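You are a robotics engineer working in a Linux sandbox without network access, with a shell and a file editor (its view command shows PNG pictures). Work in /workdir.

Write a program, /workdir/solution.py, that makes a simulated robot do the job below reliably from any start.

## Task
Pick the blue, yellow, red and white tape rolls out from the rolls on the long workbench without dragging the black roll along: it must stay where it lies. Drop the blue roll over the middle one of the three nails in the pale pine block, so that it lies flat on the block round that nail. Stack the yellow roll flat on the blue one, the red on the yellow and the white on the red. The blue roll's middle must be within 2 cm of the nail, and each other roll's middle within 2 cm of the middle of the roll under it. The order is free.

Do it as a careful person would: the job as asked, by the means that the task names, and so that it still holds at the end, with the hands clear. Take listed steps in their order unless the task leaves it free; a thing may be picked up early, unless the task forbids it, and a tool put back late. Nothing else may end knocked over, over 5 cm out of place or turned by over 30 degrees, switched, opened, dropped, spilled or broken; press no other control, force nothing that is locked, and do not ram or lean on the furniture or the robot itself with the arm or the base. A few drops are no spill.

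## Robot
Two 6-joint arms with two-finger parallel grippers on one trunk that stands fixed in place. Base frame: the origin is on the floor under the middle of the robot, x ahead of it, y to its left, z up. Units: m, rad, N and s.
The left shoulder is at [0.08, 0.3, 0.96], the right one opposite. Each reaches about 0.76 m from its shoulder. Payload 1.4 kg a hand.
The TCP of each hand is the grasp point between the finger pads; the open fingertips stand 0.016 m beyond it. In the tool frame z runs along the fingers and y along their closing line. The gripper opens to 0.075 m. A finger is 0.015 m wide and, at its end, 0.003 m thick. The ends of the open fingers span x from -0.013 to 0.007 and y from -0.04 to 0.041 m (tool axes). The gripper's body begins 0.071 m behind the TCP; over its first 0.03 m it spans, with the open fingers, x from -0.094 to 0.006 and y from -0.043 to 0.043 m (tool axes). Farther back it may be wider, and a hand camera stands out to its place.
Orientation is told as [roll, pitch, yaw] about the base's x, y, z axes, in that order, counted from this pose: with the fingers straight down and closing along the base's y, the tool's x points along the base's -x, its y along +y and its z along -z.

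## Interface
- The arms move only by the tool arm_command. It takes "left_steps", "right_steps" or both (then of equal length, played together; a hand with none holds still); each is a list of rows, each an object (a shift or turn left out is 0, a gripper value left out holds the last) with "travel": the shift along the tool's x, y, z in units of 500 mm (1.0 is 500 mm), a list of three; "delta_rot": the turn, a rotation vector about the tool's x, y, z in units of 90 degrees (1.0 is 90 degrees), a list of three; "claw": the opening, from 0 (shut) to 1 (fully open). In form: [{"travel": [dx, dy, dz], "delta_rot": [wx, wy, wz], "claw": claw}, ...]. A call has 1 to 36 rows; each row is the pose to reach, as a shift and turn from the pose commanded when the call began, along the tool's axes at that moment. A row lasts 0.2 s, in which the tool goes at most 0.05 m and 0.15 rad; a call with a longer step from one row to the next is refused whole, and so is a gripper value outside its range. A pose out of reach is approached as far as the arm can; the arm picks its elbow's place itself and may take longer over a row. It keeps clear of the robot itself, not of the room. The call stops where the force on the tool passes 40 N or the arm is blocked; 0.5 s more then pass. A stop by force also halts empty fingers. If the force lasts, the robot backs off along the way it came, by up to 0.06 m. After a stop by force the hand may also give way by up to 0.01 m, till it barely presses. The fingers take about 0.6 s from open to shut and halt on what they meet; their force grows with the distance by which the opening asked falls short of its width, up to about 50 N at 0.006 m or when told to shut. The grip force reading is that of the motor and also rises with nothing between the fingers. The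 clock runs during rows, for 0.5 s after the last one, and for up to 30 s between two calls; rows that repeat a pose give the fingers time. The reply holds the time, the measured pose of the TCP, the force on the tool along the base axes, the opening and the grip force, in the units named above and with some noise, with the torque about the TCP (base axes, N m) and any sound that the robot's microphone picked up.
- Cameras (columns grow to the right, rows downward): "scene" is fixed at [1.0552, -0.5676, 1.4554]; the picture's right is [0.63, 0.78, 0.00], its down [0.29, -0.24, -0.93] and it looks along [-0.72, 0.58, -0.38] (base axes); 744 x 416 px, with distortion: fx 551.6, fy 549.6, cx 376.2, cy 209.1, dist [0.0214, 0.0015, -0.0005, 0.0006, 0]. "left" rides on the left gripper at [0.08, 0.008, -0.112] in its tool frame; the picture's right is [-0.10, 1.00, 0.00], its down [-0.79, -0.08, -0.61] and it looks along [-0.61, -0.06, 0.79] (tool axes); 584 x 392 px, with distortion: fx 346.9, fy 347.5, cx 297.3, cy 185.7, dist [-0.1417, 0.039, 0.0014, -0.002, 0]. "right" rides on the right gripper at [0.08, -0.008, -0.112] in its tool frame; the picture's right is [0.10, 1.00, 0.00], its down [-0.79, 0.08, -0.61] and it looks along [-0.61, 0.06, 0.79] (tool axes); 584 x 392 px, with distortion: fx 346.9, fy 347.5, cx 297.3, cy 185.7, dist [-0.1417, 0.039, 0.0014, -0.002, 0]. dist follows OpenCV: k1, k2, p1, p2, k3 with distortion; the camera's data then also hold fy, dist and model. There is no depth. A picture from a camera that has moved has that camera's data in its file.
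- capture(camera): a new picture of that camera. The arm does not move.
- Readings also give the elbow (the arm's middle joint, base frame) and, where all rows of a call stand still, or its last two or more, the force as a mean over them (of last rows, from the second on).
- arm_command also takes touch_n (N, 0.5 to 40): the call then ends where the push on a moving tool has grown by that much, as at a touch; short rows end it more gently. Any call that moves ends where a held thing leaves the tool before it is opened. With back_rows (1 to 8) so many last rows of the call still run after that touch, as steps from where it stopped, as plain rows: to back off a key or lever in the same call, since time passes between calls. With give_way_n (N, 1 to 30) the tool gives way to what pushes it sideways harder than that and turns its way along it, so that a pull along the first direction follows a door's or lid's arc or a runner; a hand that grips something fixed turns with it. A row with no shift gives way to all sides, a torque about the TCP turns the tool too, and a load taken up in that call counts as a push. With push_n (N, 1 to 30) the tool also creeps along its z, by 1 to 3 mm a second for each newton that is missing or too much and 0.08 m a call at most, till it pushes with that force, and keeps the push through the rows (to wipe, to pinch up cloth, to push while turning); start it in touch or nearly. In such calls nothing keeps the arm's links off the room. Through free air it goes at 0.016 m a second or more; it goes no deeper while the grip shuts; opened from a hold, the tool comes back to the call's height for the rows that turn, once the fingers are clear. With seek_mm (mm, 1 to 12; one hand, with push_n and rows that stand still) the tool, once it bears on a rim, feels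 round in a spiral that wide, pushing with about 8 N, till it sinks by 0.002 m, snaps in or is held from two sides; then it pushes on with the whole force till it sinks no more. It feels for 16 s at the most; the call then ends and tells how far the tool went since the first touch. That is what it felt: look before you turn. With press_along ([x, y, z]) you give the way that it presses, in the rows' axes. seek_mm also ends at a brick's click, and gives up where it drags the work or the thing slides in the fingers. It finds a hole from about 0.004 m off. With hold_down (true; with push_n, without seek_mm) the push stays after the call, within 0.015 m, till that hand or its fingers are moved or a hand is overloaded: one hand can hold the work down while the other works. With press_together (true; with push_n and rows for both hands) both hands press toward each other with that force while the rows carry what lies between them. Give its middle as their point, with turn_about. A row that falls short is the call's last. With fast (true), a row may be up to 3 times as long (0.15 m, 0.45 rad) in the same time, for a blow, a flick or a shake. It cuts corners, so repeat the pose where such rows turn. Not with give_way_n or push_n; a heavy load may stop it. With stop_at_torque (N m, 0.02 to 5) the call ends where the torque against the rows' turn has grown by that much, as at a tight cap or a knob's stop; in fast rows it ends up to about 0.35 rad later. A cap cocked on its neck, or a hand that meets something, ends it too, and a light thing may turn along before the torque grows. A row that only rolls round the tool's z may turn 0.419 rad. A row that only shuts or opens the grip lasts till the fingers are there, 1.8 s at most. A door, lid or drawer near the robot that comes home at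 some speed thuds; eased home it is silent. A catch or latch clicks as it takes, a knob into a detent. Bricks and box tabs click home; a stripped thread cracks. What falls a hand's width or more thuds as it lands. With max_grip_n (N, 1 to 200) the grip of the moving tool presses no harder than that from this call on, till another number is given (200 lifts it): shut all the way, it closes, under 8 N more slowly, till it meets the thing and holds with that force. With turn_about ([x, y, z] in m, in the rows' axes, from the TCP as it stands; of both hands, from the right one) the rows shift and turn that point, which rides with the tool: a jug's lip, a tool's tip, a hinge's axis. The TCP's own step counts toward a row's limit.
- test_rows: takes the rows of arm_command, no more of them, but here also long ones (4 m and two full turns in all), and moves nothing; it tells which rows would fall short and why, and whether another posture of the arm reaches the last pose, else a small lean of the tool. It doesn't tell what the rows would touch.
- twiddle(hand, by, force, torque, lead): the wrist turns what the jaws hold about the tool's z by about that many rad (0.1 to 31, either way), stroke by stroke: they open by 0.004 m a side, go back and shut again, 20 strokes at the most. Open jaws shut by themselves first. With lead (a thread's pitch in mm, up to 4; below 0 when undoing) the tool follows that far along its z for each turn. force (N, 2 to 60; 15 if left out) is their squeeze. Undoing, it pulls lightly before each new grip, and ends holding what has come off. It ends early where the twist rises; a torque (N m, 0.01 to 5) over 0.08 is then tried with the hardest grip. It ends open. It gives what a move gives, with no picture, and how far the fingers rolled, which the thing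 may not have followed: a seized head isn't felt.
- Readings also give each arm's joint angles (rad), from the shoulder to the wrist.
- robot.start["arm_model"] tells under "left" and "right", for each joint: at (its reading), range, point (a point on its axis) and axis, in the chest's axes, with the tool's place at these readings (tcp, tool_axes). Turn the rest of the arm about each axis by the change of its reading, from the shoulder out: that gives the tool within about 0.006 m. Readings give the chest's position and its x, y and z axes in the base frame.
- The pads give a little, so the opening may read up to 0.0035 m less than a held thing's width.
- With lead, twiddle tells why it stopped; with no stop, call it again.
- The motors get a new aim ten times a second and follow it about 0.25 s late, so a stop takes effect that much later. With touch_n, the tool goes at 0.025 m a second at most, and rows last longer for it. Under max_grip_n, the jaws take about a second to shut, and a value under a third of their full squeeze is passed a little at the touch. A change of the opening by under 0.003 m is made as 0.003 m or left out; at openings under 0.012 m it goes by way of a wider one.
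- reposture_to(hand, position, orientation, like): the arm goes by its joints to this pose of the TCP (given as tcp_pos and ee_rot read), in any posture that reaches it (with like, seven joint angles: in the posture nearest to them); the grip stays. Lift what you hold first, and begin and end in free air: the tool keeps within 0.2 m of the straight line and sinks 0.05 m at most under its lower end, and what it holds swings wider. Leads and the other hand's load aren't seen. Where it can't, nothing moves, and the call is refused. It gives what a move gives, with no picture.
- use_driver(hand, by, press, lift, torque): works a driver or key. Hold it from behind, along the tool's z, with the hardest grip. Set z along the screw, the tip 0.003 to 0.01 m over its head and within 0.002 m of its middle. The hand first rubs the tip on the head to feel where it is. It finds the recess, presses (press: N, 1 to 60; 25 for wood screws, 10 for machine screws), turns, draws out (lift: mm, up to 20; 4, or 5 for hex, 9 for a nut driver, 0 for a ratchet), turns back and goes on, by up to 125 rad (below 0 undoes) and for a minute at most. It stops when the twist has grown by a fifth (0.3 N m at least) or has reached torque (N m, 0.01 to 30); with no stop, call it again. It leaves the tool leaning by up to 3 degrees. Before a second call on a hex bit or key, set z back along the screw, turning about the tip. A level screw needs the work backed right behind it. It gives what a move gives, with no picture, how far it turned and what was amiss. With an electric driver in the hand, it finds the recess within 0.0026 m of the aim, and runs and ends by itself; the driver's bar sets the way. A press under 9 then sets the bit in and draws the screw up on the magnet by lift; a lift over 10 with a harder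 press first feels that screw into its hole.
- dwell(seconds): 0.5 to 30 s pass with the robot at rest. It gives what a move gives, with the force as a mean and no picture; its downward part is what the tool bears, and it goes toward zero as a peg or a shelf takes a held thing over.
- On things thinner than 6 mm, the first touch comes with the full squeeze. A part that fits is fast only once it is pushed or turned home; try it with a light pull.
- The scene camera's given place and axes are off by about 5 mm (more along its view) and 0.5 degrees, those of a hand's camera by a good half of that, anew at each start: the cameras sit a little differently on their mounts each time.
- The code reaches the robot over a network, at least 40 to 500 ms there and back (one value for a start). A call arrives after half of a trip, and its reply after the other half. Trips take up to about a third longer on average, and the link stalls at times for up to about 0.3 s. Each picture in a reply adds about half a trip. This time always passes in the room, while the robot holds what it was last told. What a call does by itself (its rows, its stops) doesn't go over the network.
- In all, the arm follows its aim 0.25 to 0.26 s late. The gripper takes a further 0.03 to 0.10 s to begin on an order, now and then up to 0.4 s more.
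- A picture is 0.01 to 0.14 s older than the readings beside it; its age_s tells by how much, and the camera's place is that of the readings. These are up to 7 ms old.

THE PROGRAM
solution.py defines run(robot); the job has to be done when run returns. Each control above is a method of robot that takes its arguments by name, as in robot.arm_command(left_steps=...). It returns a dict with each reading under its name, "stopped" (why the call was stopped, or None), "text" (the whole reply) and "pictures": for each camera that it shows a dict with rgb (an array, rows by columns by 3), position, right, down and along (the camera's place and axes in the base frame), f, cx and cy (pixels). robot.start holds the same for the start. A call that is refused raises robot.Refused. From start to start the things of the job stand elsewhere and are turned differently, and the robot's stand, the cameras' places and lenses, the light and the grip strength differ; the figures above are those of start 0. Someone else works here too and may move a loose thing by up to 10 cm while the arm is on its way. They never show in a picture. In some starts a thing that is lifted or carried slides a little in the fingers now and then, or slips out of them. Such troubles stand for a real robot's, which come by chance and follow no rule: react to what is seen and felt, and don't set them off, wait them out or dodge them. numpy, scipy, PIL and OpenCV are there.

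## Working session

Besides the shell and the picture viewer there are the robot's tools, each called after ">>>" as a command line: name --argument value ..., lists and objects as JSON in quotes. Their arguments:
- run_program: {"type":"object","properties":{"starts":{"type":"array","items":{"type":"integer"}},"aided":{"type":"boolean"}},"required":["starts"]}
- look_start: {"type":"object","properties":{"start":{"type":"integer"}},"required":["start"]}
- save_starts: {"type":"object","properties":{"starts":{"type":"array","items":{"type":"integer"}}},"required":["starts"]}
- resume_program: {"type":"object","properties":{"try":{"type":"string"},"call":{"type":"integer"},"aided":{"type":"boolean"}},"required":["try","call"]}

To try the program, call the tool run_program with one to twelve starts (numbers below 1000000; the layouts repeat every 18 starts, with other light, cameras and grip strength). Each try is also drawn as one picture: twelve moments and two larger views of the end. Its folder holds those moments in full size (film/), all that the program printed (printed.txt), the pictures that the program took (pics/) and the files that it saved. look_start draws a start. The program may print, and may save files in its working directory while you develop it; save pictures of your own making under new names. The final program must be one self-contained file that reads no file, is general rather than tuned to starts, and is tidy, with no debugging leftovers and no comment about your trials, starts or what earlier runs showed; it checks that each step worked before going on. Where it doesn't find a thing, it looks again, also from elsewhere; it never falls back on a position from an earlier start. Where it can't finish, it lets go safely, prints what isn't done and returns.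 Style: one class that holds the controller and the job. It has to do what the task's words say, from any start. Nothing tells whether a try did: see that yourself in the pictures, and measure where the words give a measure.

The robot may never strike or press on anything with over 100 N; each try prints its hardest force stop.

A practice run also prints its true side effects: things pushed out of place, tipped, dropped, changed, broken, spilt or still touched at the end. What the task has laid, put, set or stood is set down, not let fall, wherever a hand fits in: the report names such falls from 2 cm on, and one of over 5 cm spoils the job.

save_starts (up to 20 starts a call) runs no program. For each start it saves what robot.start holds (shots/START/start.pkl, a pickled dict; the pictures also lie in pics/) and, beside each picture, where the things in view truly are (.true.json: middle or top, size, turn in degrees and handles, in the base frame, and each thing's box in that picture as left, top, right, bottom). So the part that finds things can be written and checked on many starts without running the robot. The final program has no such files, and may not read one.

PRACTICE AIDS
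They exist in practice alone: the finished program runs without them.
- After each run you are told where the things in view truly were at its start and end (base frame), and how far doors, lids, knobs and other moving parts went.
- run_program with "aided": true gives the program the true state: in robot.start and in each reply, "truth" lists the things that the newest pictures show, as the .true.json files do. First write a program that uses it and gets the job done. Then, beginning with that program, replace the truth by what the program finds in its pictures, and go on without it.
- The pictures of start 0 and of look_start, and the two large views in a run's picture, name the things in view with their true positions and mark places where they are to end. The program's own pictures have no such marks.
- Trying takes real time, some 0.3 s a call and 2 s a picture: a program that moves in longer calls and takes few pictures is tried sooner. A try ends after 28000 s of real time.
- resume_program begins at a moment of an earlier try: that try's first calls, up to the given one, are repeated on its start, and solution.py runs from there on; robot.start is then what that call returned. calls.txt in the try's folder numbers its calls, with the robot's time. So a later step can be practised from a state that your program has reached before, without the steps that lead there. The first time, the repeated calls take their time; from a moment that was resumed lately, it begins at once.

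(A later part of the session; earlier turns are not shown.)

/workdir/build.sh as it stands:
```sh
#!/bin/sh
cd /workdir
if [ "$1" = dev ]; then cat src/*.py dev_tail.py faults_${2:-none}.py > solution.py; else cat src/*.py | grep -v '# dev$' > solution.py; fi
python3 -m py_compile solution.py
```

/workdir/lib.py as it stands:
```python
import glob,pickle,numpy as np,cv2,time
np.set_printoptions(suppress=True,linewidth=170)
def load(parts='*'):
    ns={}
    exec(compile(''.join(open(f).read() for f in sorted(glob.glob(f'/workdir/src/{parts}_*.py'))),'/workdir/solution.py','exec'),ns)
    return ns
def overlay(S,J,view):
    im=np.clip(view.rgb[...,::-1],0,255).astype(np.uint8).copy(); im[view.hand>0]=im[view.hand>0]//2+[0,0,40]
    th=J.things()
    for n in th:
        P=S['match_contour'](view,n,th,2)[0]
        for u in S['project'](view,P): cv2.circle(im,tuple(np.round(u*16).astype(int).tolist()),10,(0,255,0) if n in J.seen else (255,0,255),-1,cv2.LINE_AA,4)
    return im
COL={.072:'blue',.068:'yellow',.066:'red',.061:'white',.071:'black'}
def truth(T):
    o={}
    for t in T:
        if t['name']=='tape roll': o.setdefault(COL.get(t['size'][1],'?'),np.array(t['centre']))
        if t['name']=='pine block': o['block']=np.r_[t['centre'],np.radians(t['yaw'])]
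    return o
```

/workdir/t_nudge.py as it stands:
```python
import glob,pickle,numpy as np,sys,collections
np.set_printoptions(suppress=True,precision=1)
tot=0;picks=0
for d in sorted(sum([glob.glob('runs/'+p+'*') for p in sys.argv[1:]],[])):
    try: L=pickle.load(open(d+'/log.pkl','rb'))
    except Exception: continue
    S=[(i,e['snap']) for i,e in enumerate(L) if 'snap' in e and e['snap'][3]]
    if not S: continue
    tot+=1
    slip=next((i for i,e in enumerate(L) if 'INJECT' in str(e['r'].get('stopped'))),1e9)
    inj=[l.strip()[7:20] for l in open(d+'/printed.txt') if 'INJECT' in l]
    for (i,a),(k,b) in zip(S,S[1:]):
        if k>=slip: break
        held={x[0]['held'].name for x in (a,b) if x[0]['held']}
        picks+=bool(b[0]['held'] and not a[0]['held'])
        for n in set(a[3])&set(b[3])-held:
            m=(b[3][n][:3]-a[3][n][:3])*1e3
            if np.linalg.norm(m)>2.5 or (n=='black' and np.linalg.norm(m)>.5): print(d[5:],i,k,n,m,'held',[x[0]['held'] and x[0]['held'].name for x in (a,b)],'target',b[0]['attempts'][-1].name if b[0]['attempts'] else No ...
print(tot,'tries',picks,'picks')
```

>>> run_program --starts '[822742,502,509,554,519,516]' --aided true

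```text
start 822742: the program ran to its end; ended at 194 s after 133 calls; force stops 0; side effects: none; picture: runs/037_start822742/film.png
truly, at the start (base frame, m): tape roll middle [0.61, 0.038, 0.977], turned -180.0 degrees; pine block middle [0.612, -0.161, 0.96], turned -123.0 degrees; tape roll middle [0.605, 0.03, 0.958], turned 180.0 degrees; tape roll middle [0.654, 0.015, 0.939], turned -180.0 degrees; tape roll middle [0.599, 0.005, 0.939], turned -180.0 degrees; third started nail middle [0.573, -0.219, 0.995], slid to 0.0 (shut 0.0, open 0.023); second started nail middle [0.612, -0.161, 0.995], slid to 0.0 (shut 0.0, open 0.023); tape roll middle [0.62, 0.08, 0.939], turned -180.0 degrees; first started nail middle [0.651, -0.103, 0.995], slid to 0.0 (shut 0.0, open 0.023); bench vice spindle handle middle [0.382, 0.645, 0.966], turned to -0.0 degrees (shut 0.0, open 4320.0); bench vice moving jaw middle [0.52, 0.645, 1.025], slid to -0.0 (shut 0.0, open 0.072); hex key drawer middle [0.749, -0.46, 0.72], slid to 0.0 (shut 0.0, open 0.296); flat file middle [0.787, 0.2, 0.943], turned -89.0 degrees; bench vice swivel body middle [0.616, 0.645, 1.017], turned to 0.0 degrees (shut -45.0, open 45.0)
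truly, at the end (base frame, m): tape roll middle [0.61, -0.162, 0.999], turned 162.0 degrees; pine block middle [0.612, -0.161, 0.96], turned -123.0 degrees; tape roll middle [0.609, -0.162, 1.018], turned 159.0 degrees; tape roll middle [0.609, -0.163, 1.037], turned 163.0 degrees; tape roll middle [0.609, -0.163, 1.056], turned 164.0 degrees; third started nail middle [0.573, -0.219, 0.995], slid to 0.0 (shut 0.0, open 0.023); first started nail middle [0.651, -0.103, 0.995], slid to 0.0 (shut 0.0, open 0.023); tape roll middle [0.62, 0.08, 0.939], turned 180.0 degrees; bench vice spindle handle middle [0.382, 0.645, 0.966], turned to -0.0 degrees (shut 0.0, open 4320.0); bench vice moving jaw middle [0.52, 0.645, 1.025], slid to -0.0 (shut 0.0, open 0.072); bench vice swivel body middle [0.616, 0.645, 1.017], turned to 0.0 degrees (shut -45.0, open 45.0)
truly, parts that move: third started nail slides from 0 (shut) to 23 (open) mm: 0 at the start, 0 to 0 on the way, 0 at the end; second started nail slides from 0 (shut) to 23 (open) mm: 0 at the start, 0 to 0 on the way, 0 at the end; first started nail slides from 0 (shut) to 23 (open) mm: 0 at the start, 0 to 0 on the way, 0 at the end; bench vice spindle handle turns from 0 (shut) to 4320 (open) degrees: -0 at the start, -0 to -0 on the way, -0 at the end; bench vice moving jaw slides from 0 (shut) to 72 (open) mm: -0 at the start, -0 to -0 on the way, -0 at the end; hex key drawer slides from 0 (shut) to 296 (open) mm: 0 at the start, 0 to 0 on the way, 0 at the end; bench vice swivel body turns from -45 (shut) to 45 (open) degrees: 0 at the start, 0 to 0 on the way, 0 at the end; second slotted screw turns from 0 (shut) to 720 (open) degrees: 0 at the start, 0 to 0 on the way, 0 at the end
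Done: the four rolls are stacked round the middle nail.
calls 134 cpu 18

start 502: the program ran to its end; ended at 211 s after 136 calls; force stops 0; side effects: none; picture: runs/037_start502/film.png
truly, at the start (base frame, m): tape roll middle [0.61, 0.038, 0.977], turned -180.0 degrees; pine block middle [0.612, -0.161, 0.96], turned -123.0 degrees; tape roll middle [0.605, 0.03, 0.958], turned 180.0 degrees; tape roll middle [0.654, 0.015, 0.939], turned -180.0 degrees; tape roll middle [0.599, 0.005, 0.939], turned -180.0 degrees; third started nail middle [0.573, -0.219, 0.995], slid to 0.0 (shut 0.0, open 0.023); second started nail middle [0.612, -0.161, 0.995], slid to 0.0 (shut 0.0, open 0.023); tape roll middle [0.62, 0.08, 0.939], turned -180.0 degrees; first started nail middle [0.651, -0.103, 0.995], slid to 0.0 (shut 0.0, open 0.023); hex key drawer middle [0.749, -0.46, 0.72], slid to 0.0 (shut 0.0, open 0.296); flat file middle [0.787, 0.2, 0.943], turned -89.0 degrees
truly, at the end (base frame, m): tape roll middle [0.612, -0.161, 0.999], turned 164.0 degrees; pine block middle [0.612, -0.161, 0.96], turned -123.0 degrees; tape roll middle [0.613, -0.161, 1.018], turned 153.0 degrees; tape roll middle [0.615, -0.162, 1.037], turned 164.0 degrees; tape roll middle [0.615, -0.162, 1.056], turned 164.0 degrees; third started nail middle [0.573, -0.219, 0.995], slid to 0.0 (shut 0.0, open 0.023); first started nail middle [0.651, -0.103, 0.995], slid to 0.0 (shut 0.0, open 0.023); tape roll middle [0.62, 0.08, 0.939], turned -180.0 degrees
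truly, parts that move: third started nail slides from 0 (shut) to 23 (open) mm: 0 at the start, 0 to 0 on the way, 0 at the end; second started nail slides from 0 (shut) to 23 (open) mm: 0 at the start, 0 to 0 on the way, 0 at the end; first started nail slides from 0 (shut) to 23 (open) mm: 0 at the start, 0 to 0 on the way, 0 at the end; hex key drawer slides from 0 (shut) to 296 (open) mm: 0 at the start, 0 to 0 on the way, 0 at the end; bench vice swivel body turns from -45 (shut) to 45 (open) degrees: 0 at the start, 0 to 0 on the way, 0 at the end; second slotted screw turns from 0 (shut) to 720 (open) degrees: 0 at the start, 0 to 0 on the way, 0 at the end; bench vice moving jaw slides from 0 (shut) to 72 (open) mm: -0 at the start, -0 to -0 on the way, -0 at the end
Done: the four rolls are stacked round the middle nail.
calls 137 cpu 23

start 509: the program ran to its end; ended at 273 s after 171 calls; force stops 0; side effects: none; picture: runs/037_start509/film.png
truly, at the start (base frame, m): tape roll middle [0.61, 0.088, 0.977], turned -180.0 degrees; pine block middle [0.617, -0.111, 0.96], turned -83.0 degrees; tape roll middle [0.605, 0.08, 0.958], turned 180.0 degrees; tape roll middle [0.654, 0.065, 0.939], turned -180.0 degrees; tape roll middle [0.599, 0.055, 0.939], turned -180.0 degrees; third started nail middle [0.625, -0.18, 0.995], slid to 0.0 (shut 0.0, open 0.023); tape roll middle [0.62, 0.13, 0.939], turned -180.0 degrees; second started nail middle [0.617, -0.111, 0.995], slid to 0.0 (shut 0.0, open 0.023); first started nail middle [0.609, -0.042, 0.995], slid to 0.0 (shut 0.0, open 0.023); hex key middle [0.733, -0.315, 0.706], turned -89.0 degrees; hex key drawer middle [0.749, -0.41, 0.72], slid to 0.0 (shut 0.0, open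 0.296); bench vice spindle handle middle [0.382, 0.695, 0.966], turned to -0.0 degrees (shut 0.0, open 4320.0); flat file middle [0.787, 0.25, 0.943], turned -89.0 degrees; bench vice moving jaw middle [0.52, 0.695, 1.025], slid to -0.0 (shut 0.0, open 0.072)
truly, at the end (base frame, m): tape roll middle [0.619, -0.113, 0.999], turned 169.0 degrees; pine block middle [0.617, -0.111, 0.96], turned -83.0 degrees; tape roll middle [0.619, -0.113, 1.018], turned 172.0 degrees; tape roll middle [0.62, -0.116, 1.037], turned 175.0 degrees; tape roll middle [0.622, -0.113, 1.056], turned -130.0 degrees; third started nail middle [0.625, -0.18, 0.995], slid to 0.0 (shut 0.0, open 0.023); tape roll middle [0.62, 0.13, 0.939], turned -180.0 degrees; first started nail middle [0.609, -0.042, 0.995], slid to 0.0 (shut 0.0, open 0.023); bench vice spindle handle middle [0.382, 0.695, 0.966], turned to -0.0 degrees (shut 0.0, open 4320.0); bench vice moving jaw middle [0.52, 0.695, 1.025], slid to -0.0 (shut 0.0, open 0.072)
truly, parts that move: third started nail slides from 0 (shut) to 23 (open) mm: 0 at the start, 0 to 0 on the way, 0 at the end; second started nail slides from 0 (shut) to 23 (open) mm: 0 at the start, 0 to 0 on the way, 0 at the end; first started nail slides from 0 (shut) to 23 (open) mm: 0 at the start, 0 to 0 on the way, 0 at the end; hex key drawer slides from 0 (shut) to 296 (open) mm: 0 at the start, 0 to 0 on the way, 0 at the end; bench vice spindle handle turns from 0 (shut) to 4320 (open) degrees: -0 at the start, -0 to -0 on the way, -0 at the end; bench vice moving jaw slides from 0 (shut) to 72 (open) mm: -0 at the start, -0 to -0 on the way, -0 at the end; second slotted screw turns from 0 (shut) to 720 (open) degrees: 0 at the start, 0 to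 0 on the way, 0 at the end; first slotted screw turns from 0 (shut) to 720 (open) degrees: 0 at the start, 0 to 0 on the way, 0 at the end
Setback: the red one has moved
Done: the four rolls are stacked round the middle nail.
calls 172 cpu 30

start 554: the program ran to its end; ended at 168 s after 148 calls; force stops 0; side effects: none; picture: runs/037_start554/film.png
truly, at the start (base frame, m): tape roll middle [0.56, 0.238, 0.977], turned -180.0 degrees; pine block middle [0.554, 0.028, 0.96], turned -33.0 degrees; tape roll middle [0.555, 0.23, 0.958], turned 180.0 degrees; tape roll middle [0.604, 0.215, 0.939], turned -180.0 degrees; tape roll middle [0.549, 0.205, 0.939], turned -180.0 degrees; tape roll middle [0.57, 0.28, 0.939], turned -180.0 degrees; first started nail middle [0.495, 0.066, 0.995], slid to 0.0 (shut 0.0, open 0.023); second started nail middle [0.554, 0.028, 0.995], slid to 0.0 (shut 0.0, open 0.023); hex key middle [0.683, -0.286, 0.706], turned -92.0 degrees; hex key middle [0.683, -0.165, 0.706], turned -89.0 degrees; hex key drawer middle [0.699, -0.26, 0.72], slid to 0.0 (shut 0.0, open 0.296); third started nail middle [0.613, -0.01, 0.995], slid to 0.0 (shut 0.0, open 0.023); flat file middle [0.737, 0.4, 0.943], turned -89.0 degrees
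truly, at the end (base frame, m): tape roll middle [0.555, 0.024, 0.999], turned 158.0 degrees; pine block middle [0.554, 0.028, 0.96], turned -33.0 degrees; tape roll middle [0.553, 0.024, 1.018], turned 118.0 degrees; tape roll middle [0.556, 0.019, 1.037], turned 177.0 degrees; tape roll middle [0.56, 0.016, 1.056], turned 122.0 degrees; tape roll middle [0.57, 0.28, 0.939], turned -180.0 degrees; first started nail middle [0.495, 0.066, 0.995], slid to 0.0 (shut 0.0, open 0.023); flat file middle [0.737, 0.4, 0.943], turned -89.0 degrees; third started nail middle [0.613, -0.01, 0.995], slid to 0.0 (shut 0.0, open 0.023); flat screwdriver middle [0.792, 0.405, 0.943], turned -91.0 degrees
truly, parts that move: first started nail slides from 0 (shut) to 23 (open) mm: 0 at the start, 0 to 0 on the way, 0 at the end; second started nail slides from 0 (shut) to 23 (open) mm: 0 at the start, 0 to 0 on the way, 0 at the end; hex key drawer slides from 0 (shut) to 296 (open) mm: 0 at the start, 0 to 0 on the way, 0 at the end; third started nail slides from 0 (shut) to 23 (open) mm: 0 at the start, 0 to 0 on the way, 0 at the end; second slotted screw turns from 0 (shut) to 720 (open) degrees: 0 at the start, 0 to 0 on the way, 0 at the end
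Done: the four rolls are stacked round the middle nail.
calls 149 cpu 15

start 519: the program ran to its end; ended at 247 s after 157 calls; force stops 0; side effects: none; picture: runs/037_start519/film.png
truly, at the start (base frame, m): tape roll middle [0.56, 0.138, 0.977], turned -180.0 degrees; pine block middle [0.563, -0.063, 0.96], turned -51.0 degrees; tape roll middle [0.555, 0.13, 0.958], turned 180.0 degrees; tape roll middle [0.604, 0.115, 0.939], turned -180.0 degrees; tape roll middle [0.549, 0.105, 0.939], turned -180.0 degrees; tape roll middle [0.57, 0.18, 0.939], turned -180.0 degrees; second started nail middle [0.563, -0.063, 0.995], slid to 0.0 (shut 0.0, open 0.023); third started nail middle [0.607, -0.118, 0.995], slid to 0.0 (shut 0.0, open 0.023); first started nail middle [0.519, -0.008, 0.995], slid to 0.0 (shut 0.0, open 0.023); hex key middle [0.683, -0.265, 0.706], turned -89.0 degrees; hex key middle [0.683, -0.386, 0.706], turned -92.0 degrees; hex key drawer middle [0.699, -0.36, 0.72], slid to 0.0 (shut 0.0, open 0.296); flat file middle [0.737, 0.3, 0.943], turned -89.0 degrees
truly, at the end (base frame, m): tape roll middle [0.568, -0.069, 0.999], turned 168.0 degrees; pine block middle [0.563, -0.063, 0.96], turned -51.0 degrees; tape roll middle [0.57, -0.068, 1.018], turned 176.0 degrees; tape roll middle [0.57, -0.069, 1.037], turned 175.0 degrees; tape roll middle [0.57, -0.071, 1.056], turned -125.0 degrees; tape roll middle [0.57, 0.18, 0.939], turned 180.0 degrees; third started nail middle [0.607, -0.118, 0.995], slid to 0.0 (shut 0.0, open 0.023); first started nail middle [0.519, -0.008, 0.995], slid to 0.0 (shut 0.0, open 0.023); flat file middle [0.737, 0.3, 0.943], turned -89.0 degrees; flat screwdriver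 middle [0.792, 0.305, 0.943], turned -91.0 degrees
truly, parts that move: second started nail slides from 0 (shut) to 23 (open) mm: 0 at the start, 0 to 0 on the way, 0 at the end; third started nail slides from 0 (shut) to 23 (open) mm: 0 at the start, 0 to 0 on the way, 0 at the end; first started nail slides from 0 (shut) to 23 (open) mm: 0 at the start, 0 to 0 on the way, 0 at the end; hex key drawer slides from 0 (shut) to 296 (open) mm: 0 at the start, 0 to 0 on the way, 0 at the end; second slotted screw turns from 0 (shut) to 720 (open) degrees: 0 at the start, 0 to 0 on the way, 0 at the end
Done: the four rolls are stacked round the middle nail.
calls 158 cpu 24

start 516: the program ran to its end; ended at 234 s after 156 calls; force stops 0; side effects: none; picture: runs/037_start516/film.png
truly, at the start (base frame, m): tape roll middle [0.56, 0.088, 0.977], turned -180.0 degrees; pine block middle [0.562, -0.111, 0.96], turned 119.0 degrees; tape roll middle [0.555, 0.08, 0.958], turned 180.0 degrees; tape roll middle [0.604, 0.065, 0.939], turned -180.0 degrees; tape roll middle [0.549, 0.055, 0.939], turned -180.0 degrees; tape roll middle [0.57, 0.13, 0.939], turned -180.0 degrees; first started nail middle [0.596, -0.172, 0.995], slid to 0.0 (shut 0.0, open 0.023); second started nail middle [0.562, -0.111, 0.995], slid to 0.0 (shut 0.0, open 0.023); third started nail middle [0.528, -0.05, 0.995], slid to 0.0 (shut 0.0, open 0.023); bench vice spindle handle middle [0.332, 0.695, 0.966], turned to -0.0 degrees (shut 0.0, open 4320.0); hex key middle [0.683, -0.315, 0.706], turned -89.0 degrees; hex key middle [0.683, -0.436, 0.706], turned -92.0 degrees; hex key drawer middle [0.699, -0.41, 0.72], slid to 0.0 (shut 0.0, open 0.296); flat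 file middle [0.737, 0.25, 0.943], turned -89.0 degrees
truly, at the end (base frame, m): tape roll middle [0.561, -0.113, 0.999], turned 168.0 degrees; pine block middle [0.562, -0.111, 0.96], turned 119.0 degrees; tape roll middle [0.561, -0.115, 1.018], turned 165.0 degrees; tape roll middle [0.564, -0.118, 1.037], turned 172.0 degrees; tape roll middle [0.564, -0.117, 1.056], turned -131.0 degrees; first started nail middle [0.596, -0.172, 0.995], slid to 0.0 (shut 0.0, open 0.023); tape roll middle [0.57, 0.13, 0.939], turned -180.0 degrees; third started nail middle [0.528, -0.05, 0.995], slid to 0.0 (shut 0.0, open 0.023); flat file middle [0.737, 0.25, 0.943], turned -89.0 degrees; bench vice moving jaw middle [0.47, 0.695, 1.025], slid to -0.0 (shut 0.0, open 0.072); bench vice spindle handle middle [0.332, 0.695, 0.966], turned to -0.0 degrees (shut 0.0, open 4320.0)
truly, parts that move: first started nail slides from 0 (shut) to 23 (open) mm: 0 at the start, 0 to 0 on the way, 0 at the end; second started nail slides from 0 (shut) to 23 (open) mm: 0 at the start, 0 to 0 on the way, 0 at the end; third started nail slides from 0 (shut) to 23 (open) mm: 0 at the start, 0 to 0 on the way, 0 at the end; bench vice spindle handle turns from 0 (shut) to 4320 (open) degrees: -0 at the start, -0 to -0 on the way, -0 at the end; hex key drawer slides from 0 (shut) to 296 (open) mm: 0 at the start, 0 to 0 on the way, 0 at the end; bench vice moving jaw slides from 0 (shut) to 72 (open) mm: -0 at the start, -0 to -0 on the way, -0 at the end; bench vice swivel body turns from -45 (shut) to 45 (open) degrees: 0 at the start, 0 to 0 on the way, 0 at the end; second slotted screw turns from 0 (shut) to 720 (open) degrees: 0 at the start, 0 to 0 on the way, 0 at the end
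Done: the four rolls are stacked round the middle nail.
calls 157 cpu 23
```

```bash
cd /workdir && ./build.sh && md5sum solution.py && ls runs | tail -6 && sed -i "s#glob.glob('runs/02\[1-8\]\*')#glob.glob('runs/'+__import__('sys').argv[1]+'*')#" t_lift.py && python3 t_lift.py 037 && python3 t_nudge.py 037
```

```text
dd53055cb9427f7c7bfc7bb787e0fcb5  solution.py
037_start502
037_start509
037_start516
037_start519
037_start554
037_start822742
blue 6 lift trail room row1z row1xy slack0 slack10 slack20
[[ 26.9  -1.9  26.4  -8.8  18.   11.6   6.9   2.1]
 [ 30.5  -1.6  30.3  -4.2  18.1  12.1   7.6   3. ]
 [ 35.9  -0.8  35.5   3.3  18.4  18.3  13.7   8.9]
 [ 36.6   7.1  36.4   4.1  22.   94.6  88.6  82.4]
 [ 36.9  12.1  36.7   4.6  22.8 105.7  99.8  93.8]]
yellow 6 lift trail room row1z row1xy slack0 slack10 slack20
[[33.7 -2.6 30.2  3.8 15.7  7.4  2.8 -2. ]
 [34.2 -2.  30.8  4.2 16.1  8.3  3.9 -0.7]
 [36.4 -0.7 33.   6.  19.6 15.2 10.7  6.1]
 [38.8  0.  35.5  8.6 21.3 36.6 31.7 26.6]
 [39.5  0.2 36.2 10.2 21.7 52.9 47.2 41.4]]
red 12 lift trail room row1z row1xy slack0 slack10 slack20
[[ 26.8  -2.9  17.6   4.3   2.2   1.9  -2.3  -6.6]
 [ 27.4  -2.4  18.3   9.1  18.6   3.4  -0.8  -5.2]
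 [ 35.4  -0.8  20.5  15.9  19.   15.4  11.2   6.9]
 [ 38.6  11.6  34.   20.4  20.4 185.1 179.4 173.4]
 [ 40.   12.   37.7  21.2  20.8 200.6 200.5 196.1]]
white 9 lift trail room row1z row1xy slack0 slack10 slack20
[[ 26.4  -3.5  18.7  -1.3   0.8  10.8   6.2   1.5]
 [ 31.4  -2.8  19.1  -0.    1.4  18.6  14.3   9.7]
 [ 37.3  -1.1  24.4  11.8   4.7  30.3  25.9  21.3]
 [ 38.5   4.2  26.4  17.2  15.   53.8  48.6  43.2]
 [ 39.7  11.   27.6  18.   16.6 102.9  97.5  91.9]]
('037_start822742', 'red', 'l') [37.4 -2.5 18.3 17.2 18.7  1.9 -2.3 -6.6]
('037_start502', 'red', 'l') [37.4 -1.2 18.5 16.  18.6  3.4 -0.8 -5.1]
('037_start509', 'red', 'l') [38.6 -1.5 19.9 15.8 19.5  3.5 -0.8 -5.3]
('037_start516', 'yellow', 'r') [35.3  0.2 31.6  4.6 20.2  7.4  2.8 -2. ]
('037_start509', 'yellow', 'r') [33.7 -1.2 30.2  6.1 19.1  9.1  5.   0.7]
('037_start509', 'white', 'l') [38.2 -2.7 25.   0.7  4.7 10.8  6.2  1.5]
('037_start502', 'red', 'r') [34.2 -0.7 37.7 21.2 18.9 10.8  7.3  3.7]
('037_start516', 'red', 'l') [36.6 -1.9 17.6 16.4 20.8 11.1  6.2  1.1]
('037_start502', 'blue', 'r') [36.4 -1.3 36.1  3.6 18.4 11.6  6.9  2.1]
('037_start509', 'blue', 'r') [34.1 -0.9 34.1  3.4 21.3 12.6  8.3  3.9]
('037_start822742', 'red', 'r') [32.9  0.1 34.3 20.8 19.5 13.   9.5  5.9]
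('037_start822742', 'yellow', 'r') [37.6 -1.4 34.3  5.9 21.7 13.2  8.7  4.1]
('037_start516', 'blue', 'r') [35.7 -0.7 35.2  3.3 18.4 15.  10.4  5.6]
('037_start502', 'yellow', 'r') [38.1 -2.6 34.8  7.  20.8 17.2 12.7  8.1]
6 tries 33 picks
```

```bash
cd /workdir && ./build.sh && md5sum solution.py && wc -l solution.py && diff old/solution_final_027.py solution.py; awk 'length>120' solution.py | wc -l; grep -n "truth\|open(\|pickle\|# dev\|self.note" solution.py; cp solution.py old/solution_final_038.py; python3 - <<'E'
import glob,numpy as np
used={int(d.split('start')[-1]) for d in glob.glob('runs/*start*')}|{int(d.split('/')[-1]) for d in glob.glob('shots/*') if d.split('/')[-1].isdigit()}
rng=np.random.default_rng(38)
lay=list(range(18))+[16,16,5,11,12,14]
out=[int(rng.integers(1000,55000))*18+l for l in lay]
assert not used&set(out);print(out[:12]);print(out[12:])
E
```

```text
dd53055cb9427f7c7bfc7bb787e0fcb5  solution.py
1515 solution.py
1332c1332
<         self.move(hand, [(place + UP * (LIFT + 0.003), axes)], 0.006, fine=True)
---
>         self.lift(hand)
1333a1334,1340
> 
>     def lift(self, hand):
>         """Raises the tool straight up by a roll's height, and by up to as much again as far as the arm reaches."""
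>         place, axes = self.true_pose(hand)
>         heights = LIFT + np.linspace(0.003, LIFT, 7)
>         reached = self.slack(hand, place + self.trail(hand) + np.outer(heights, UP), axes) > 0.004
>         self.move(hand, [(place + UP * heights[reached].max(initial=heights[0]), axes)], 0.006, fine=True)
0
[260442, 490159, 331922, 260733, 397084, 718205, 482838, 634849, 116108, 924453, 178210, 56423]
[553386, 829705, 698648, 500703, 850786, 443897, 711250, 489022, 693401, 149231, 146838, 89528]
```

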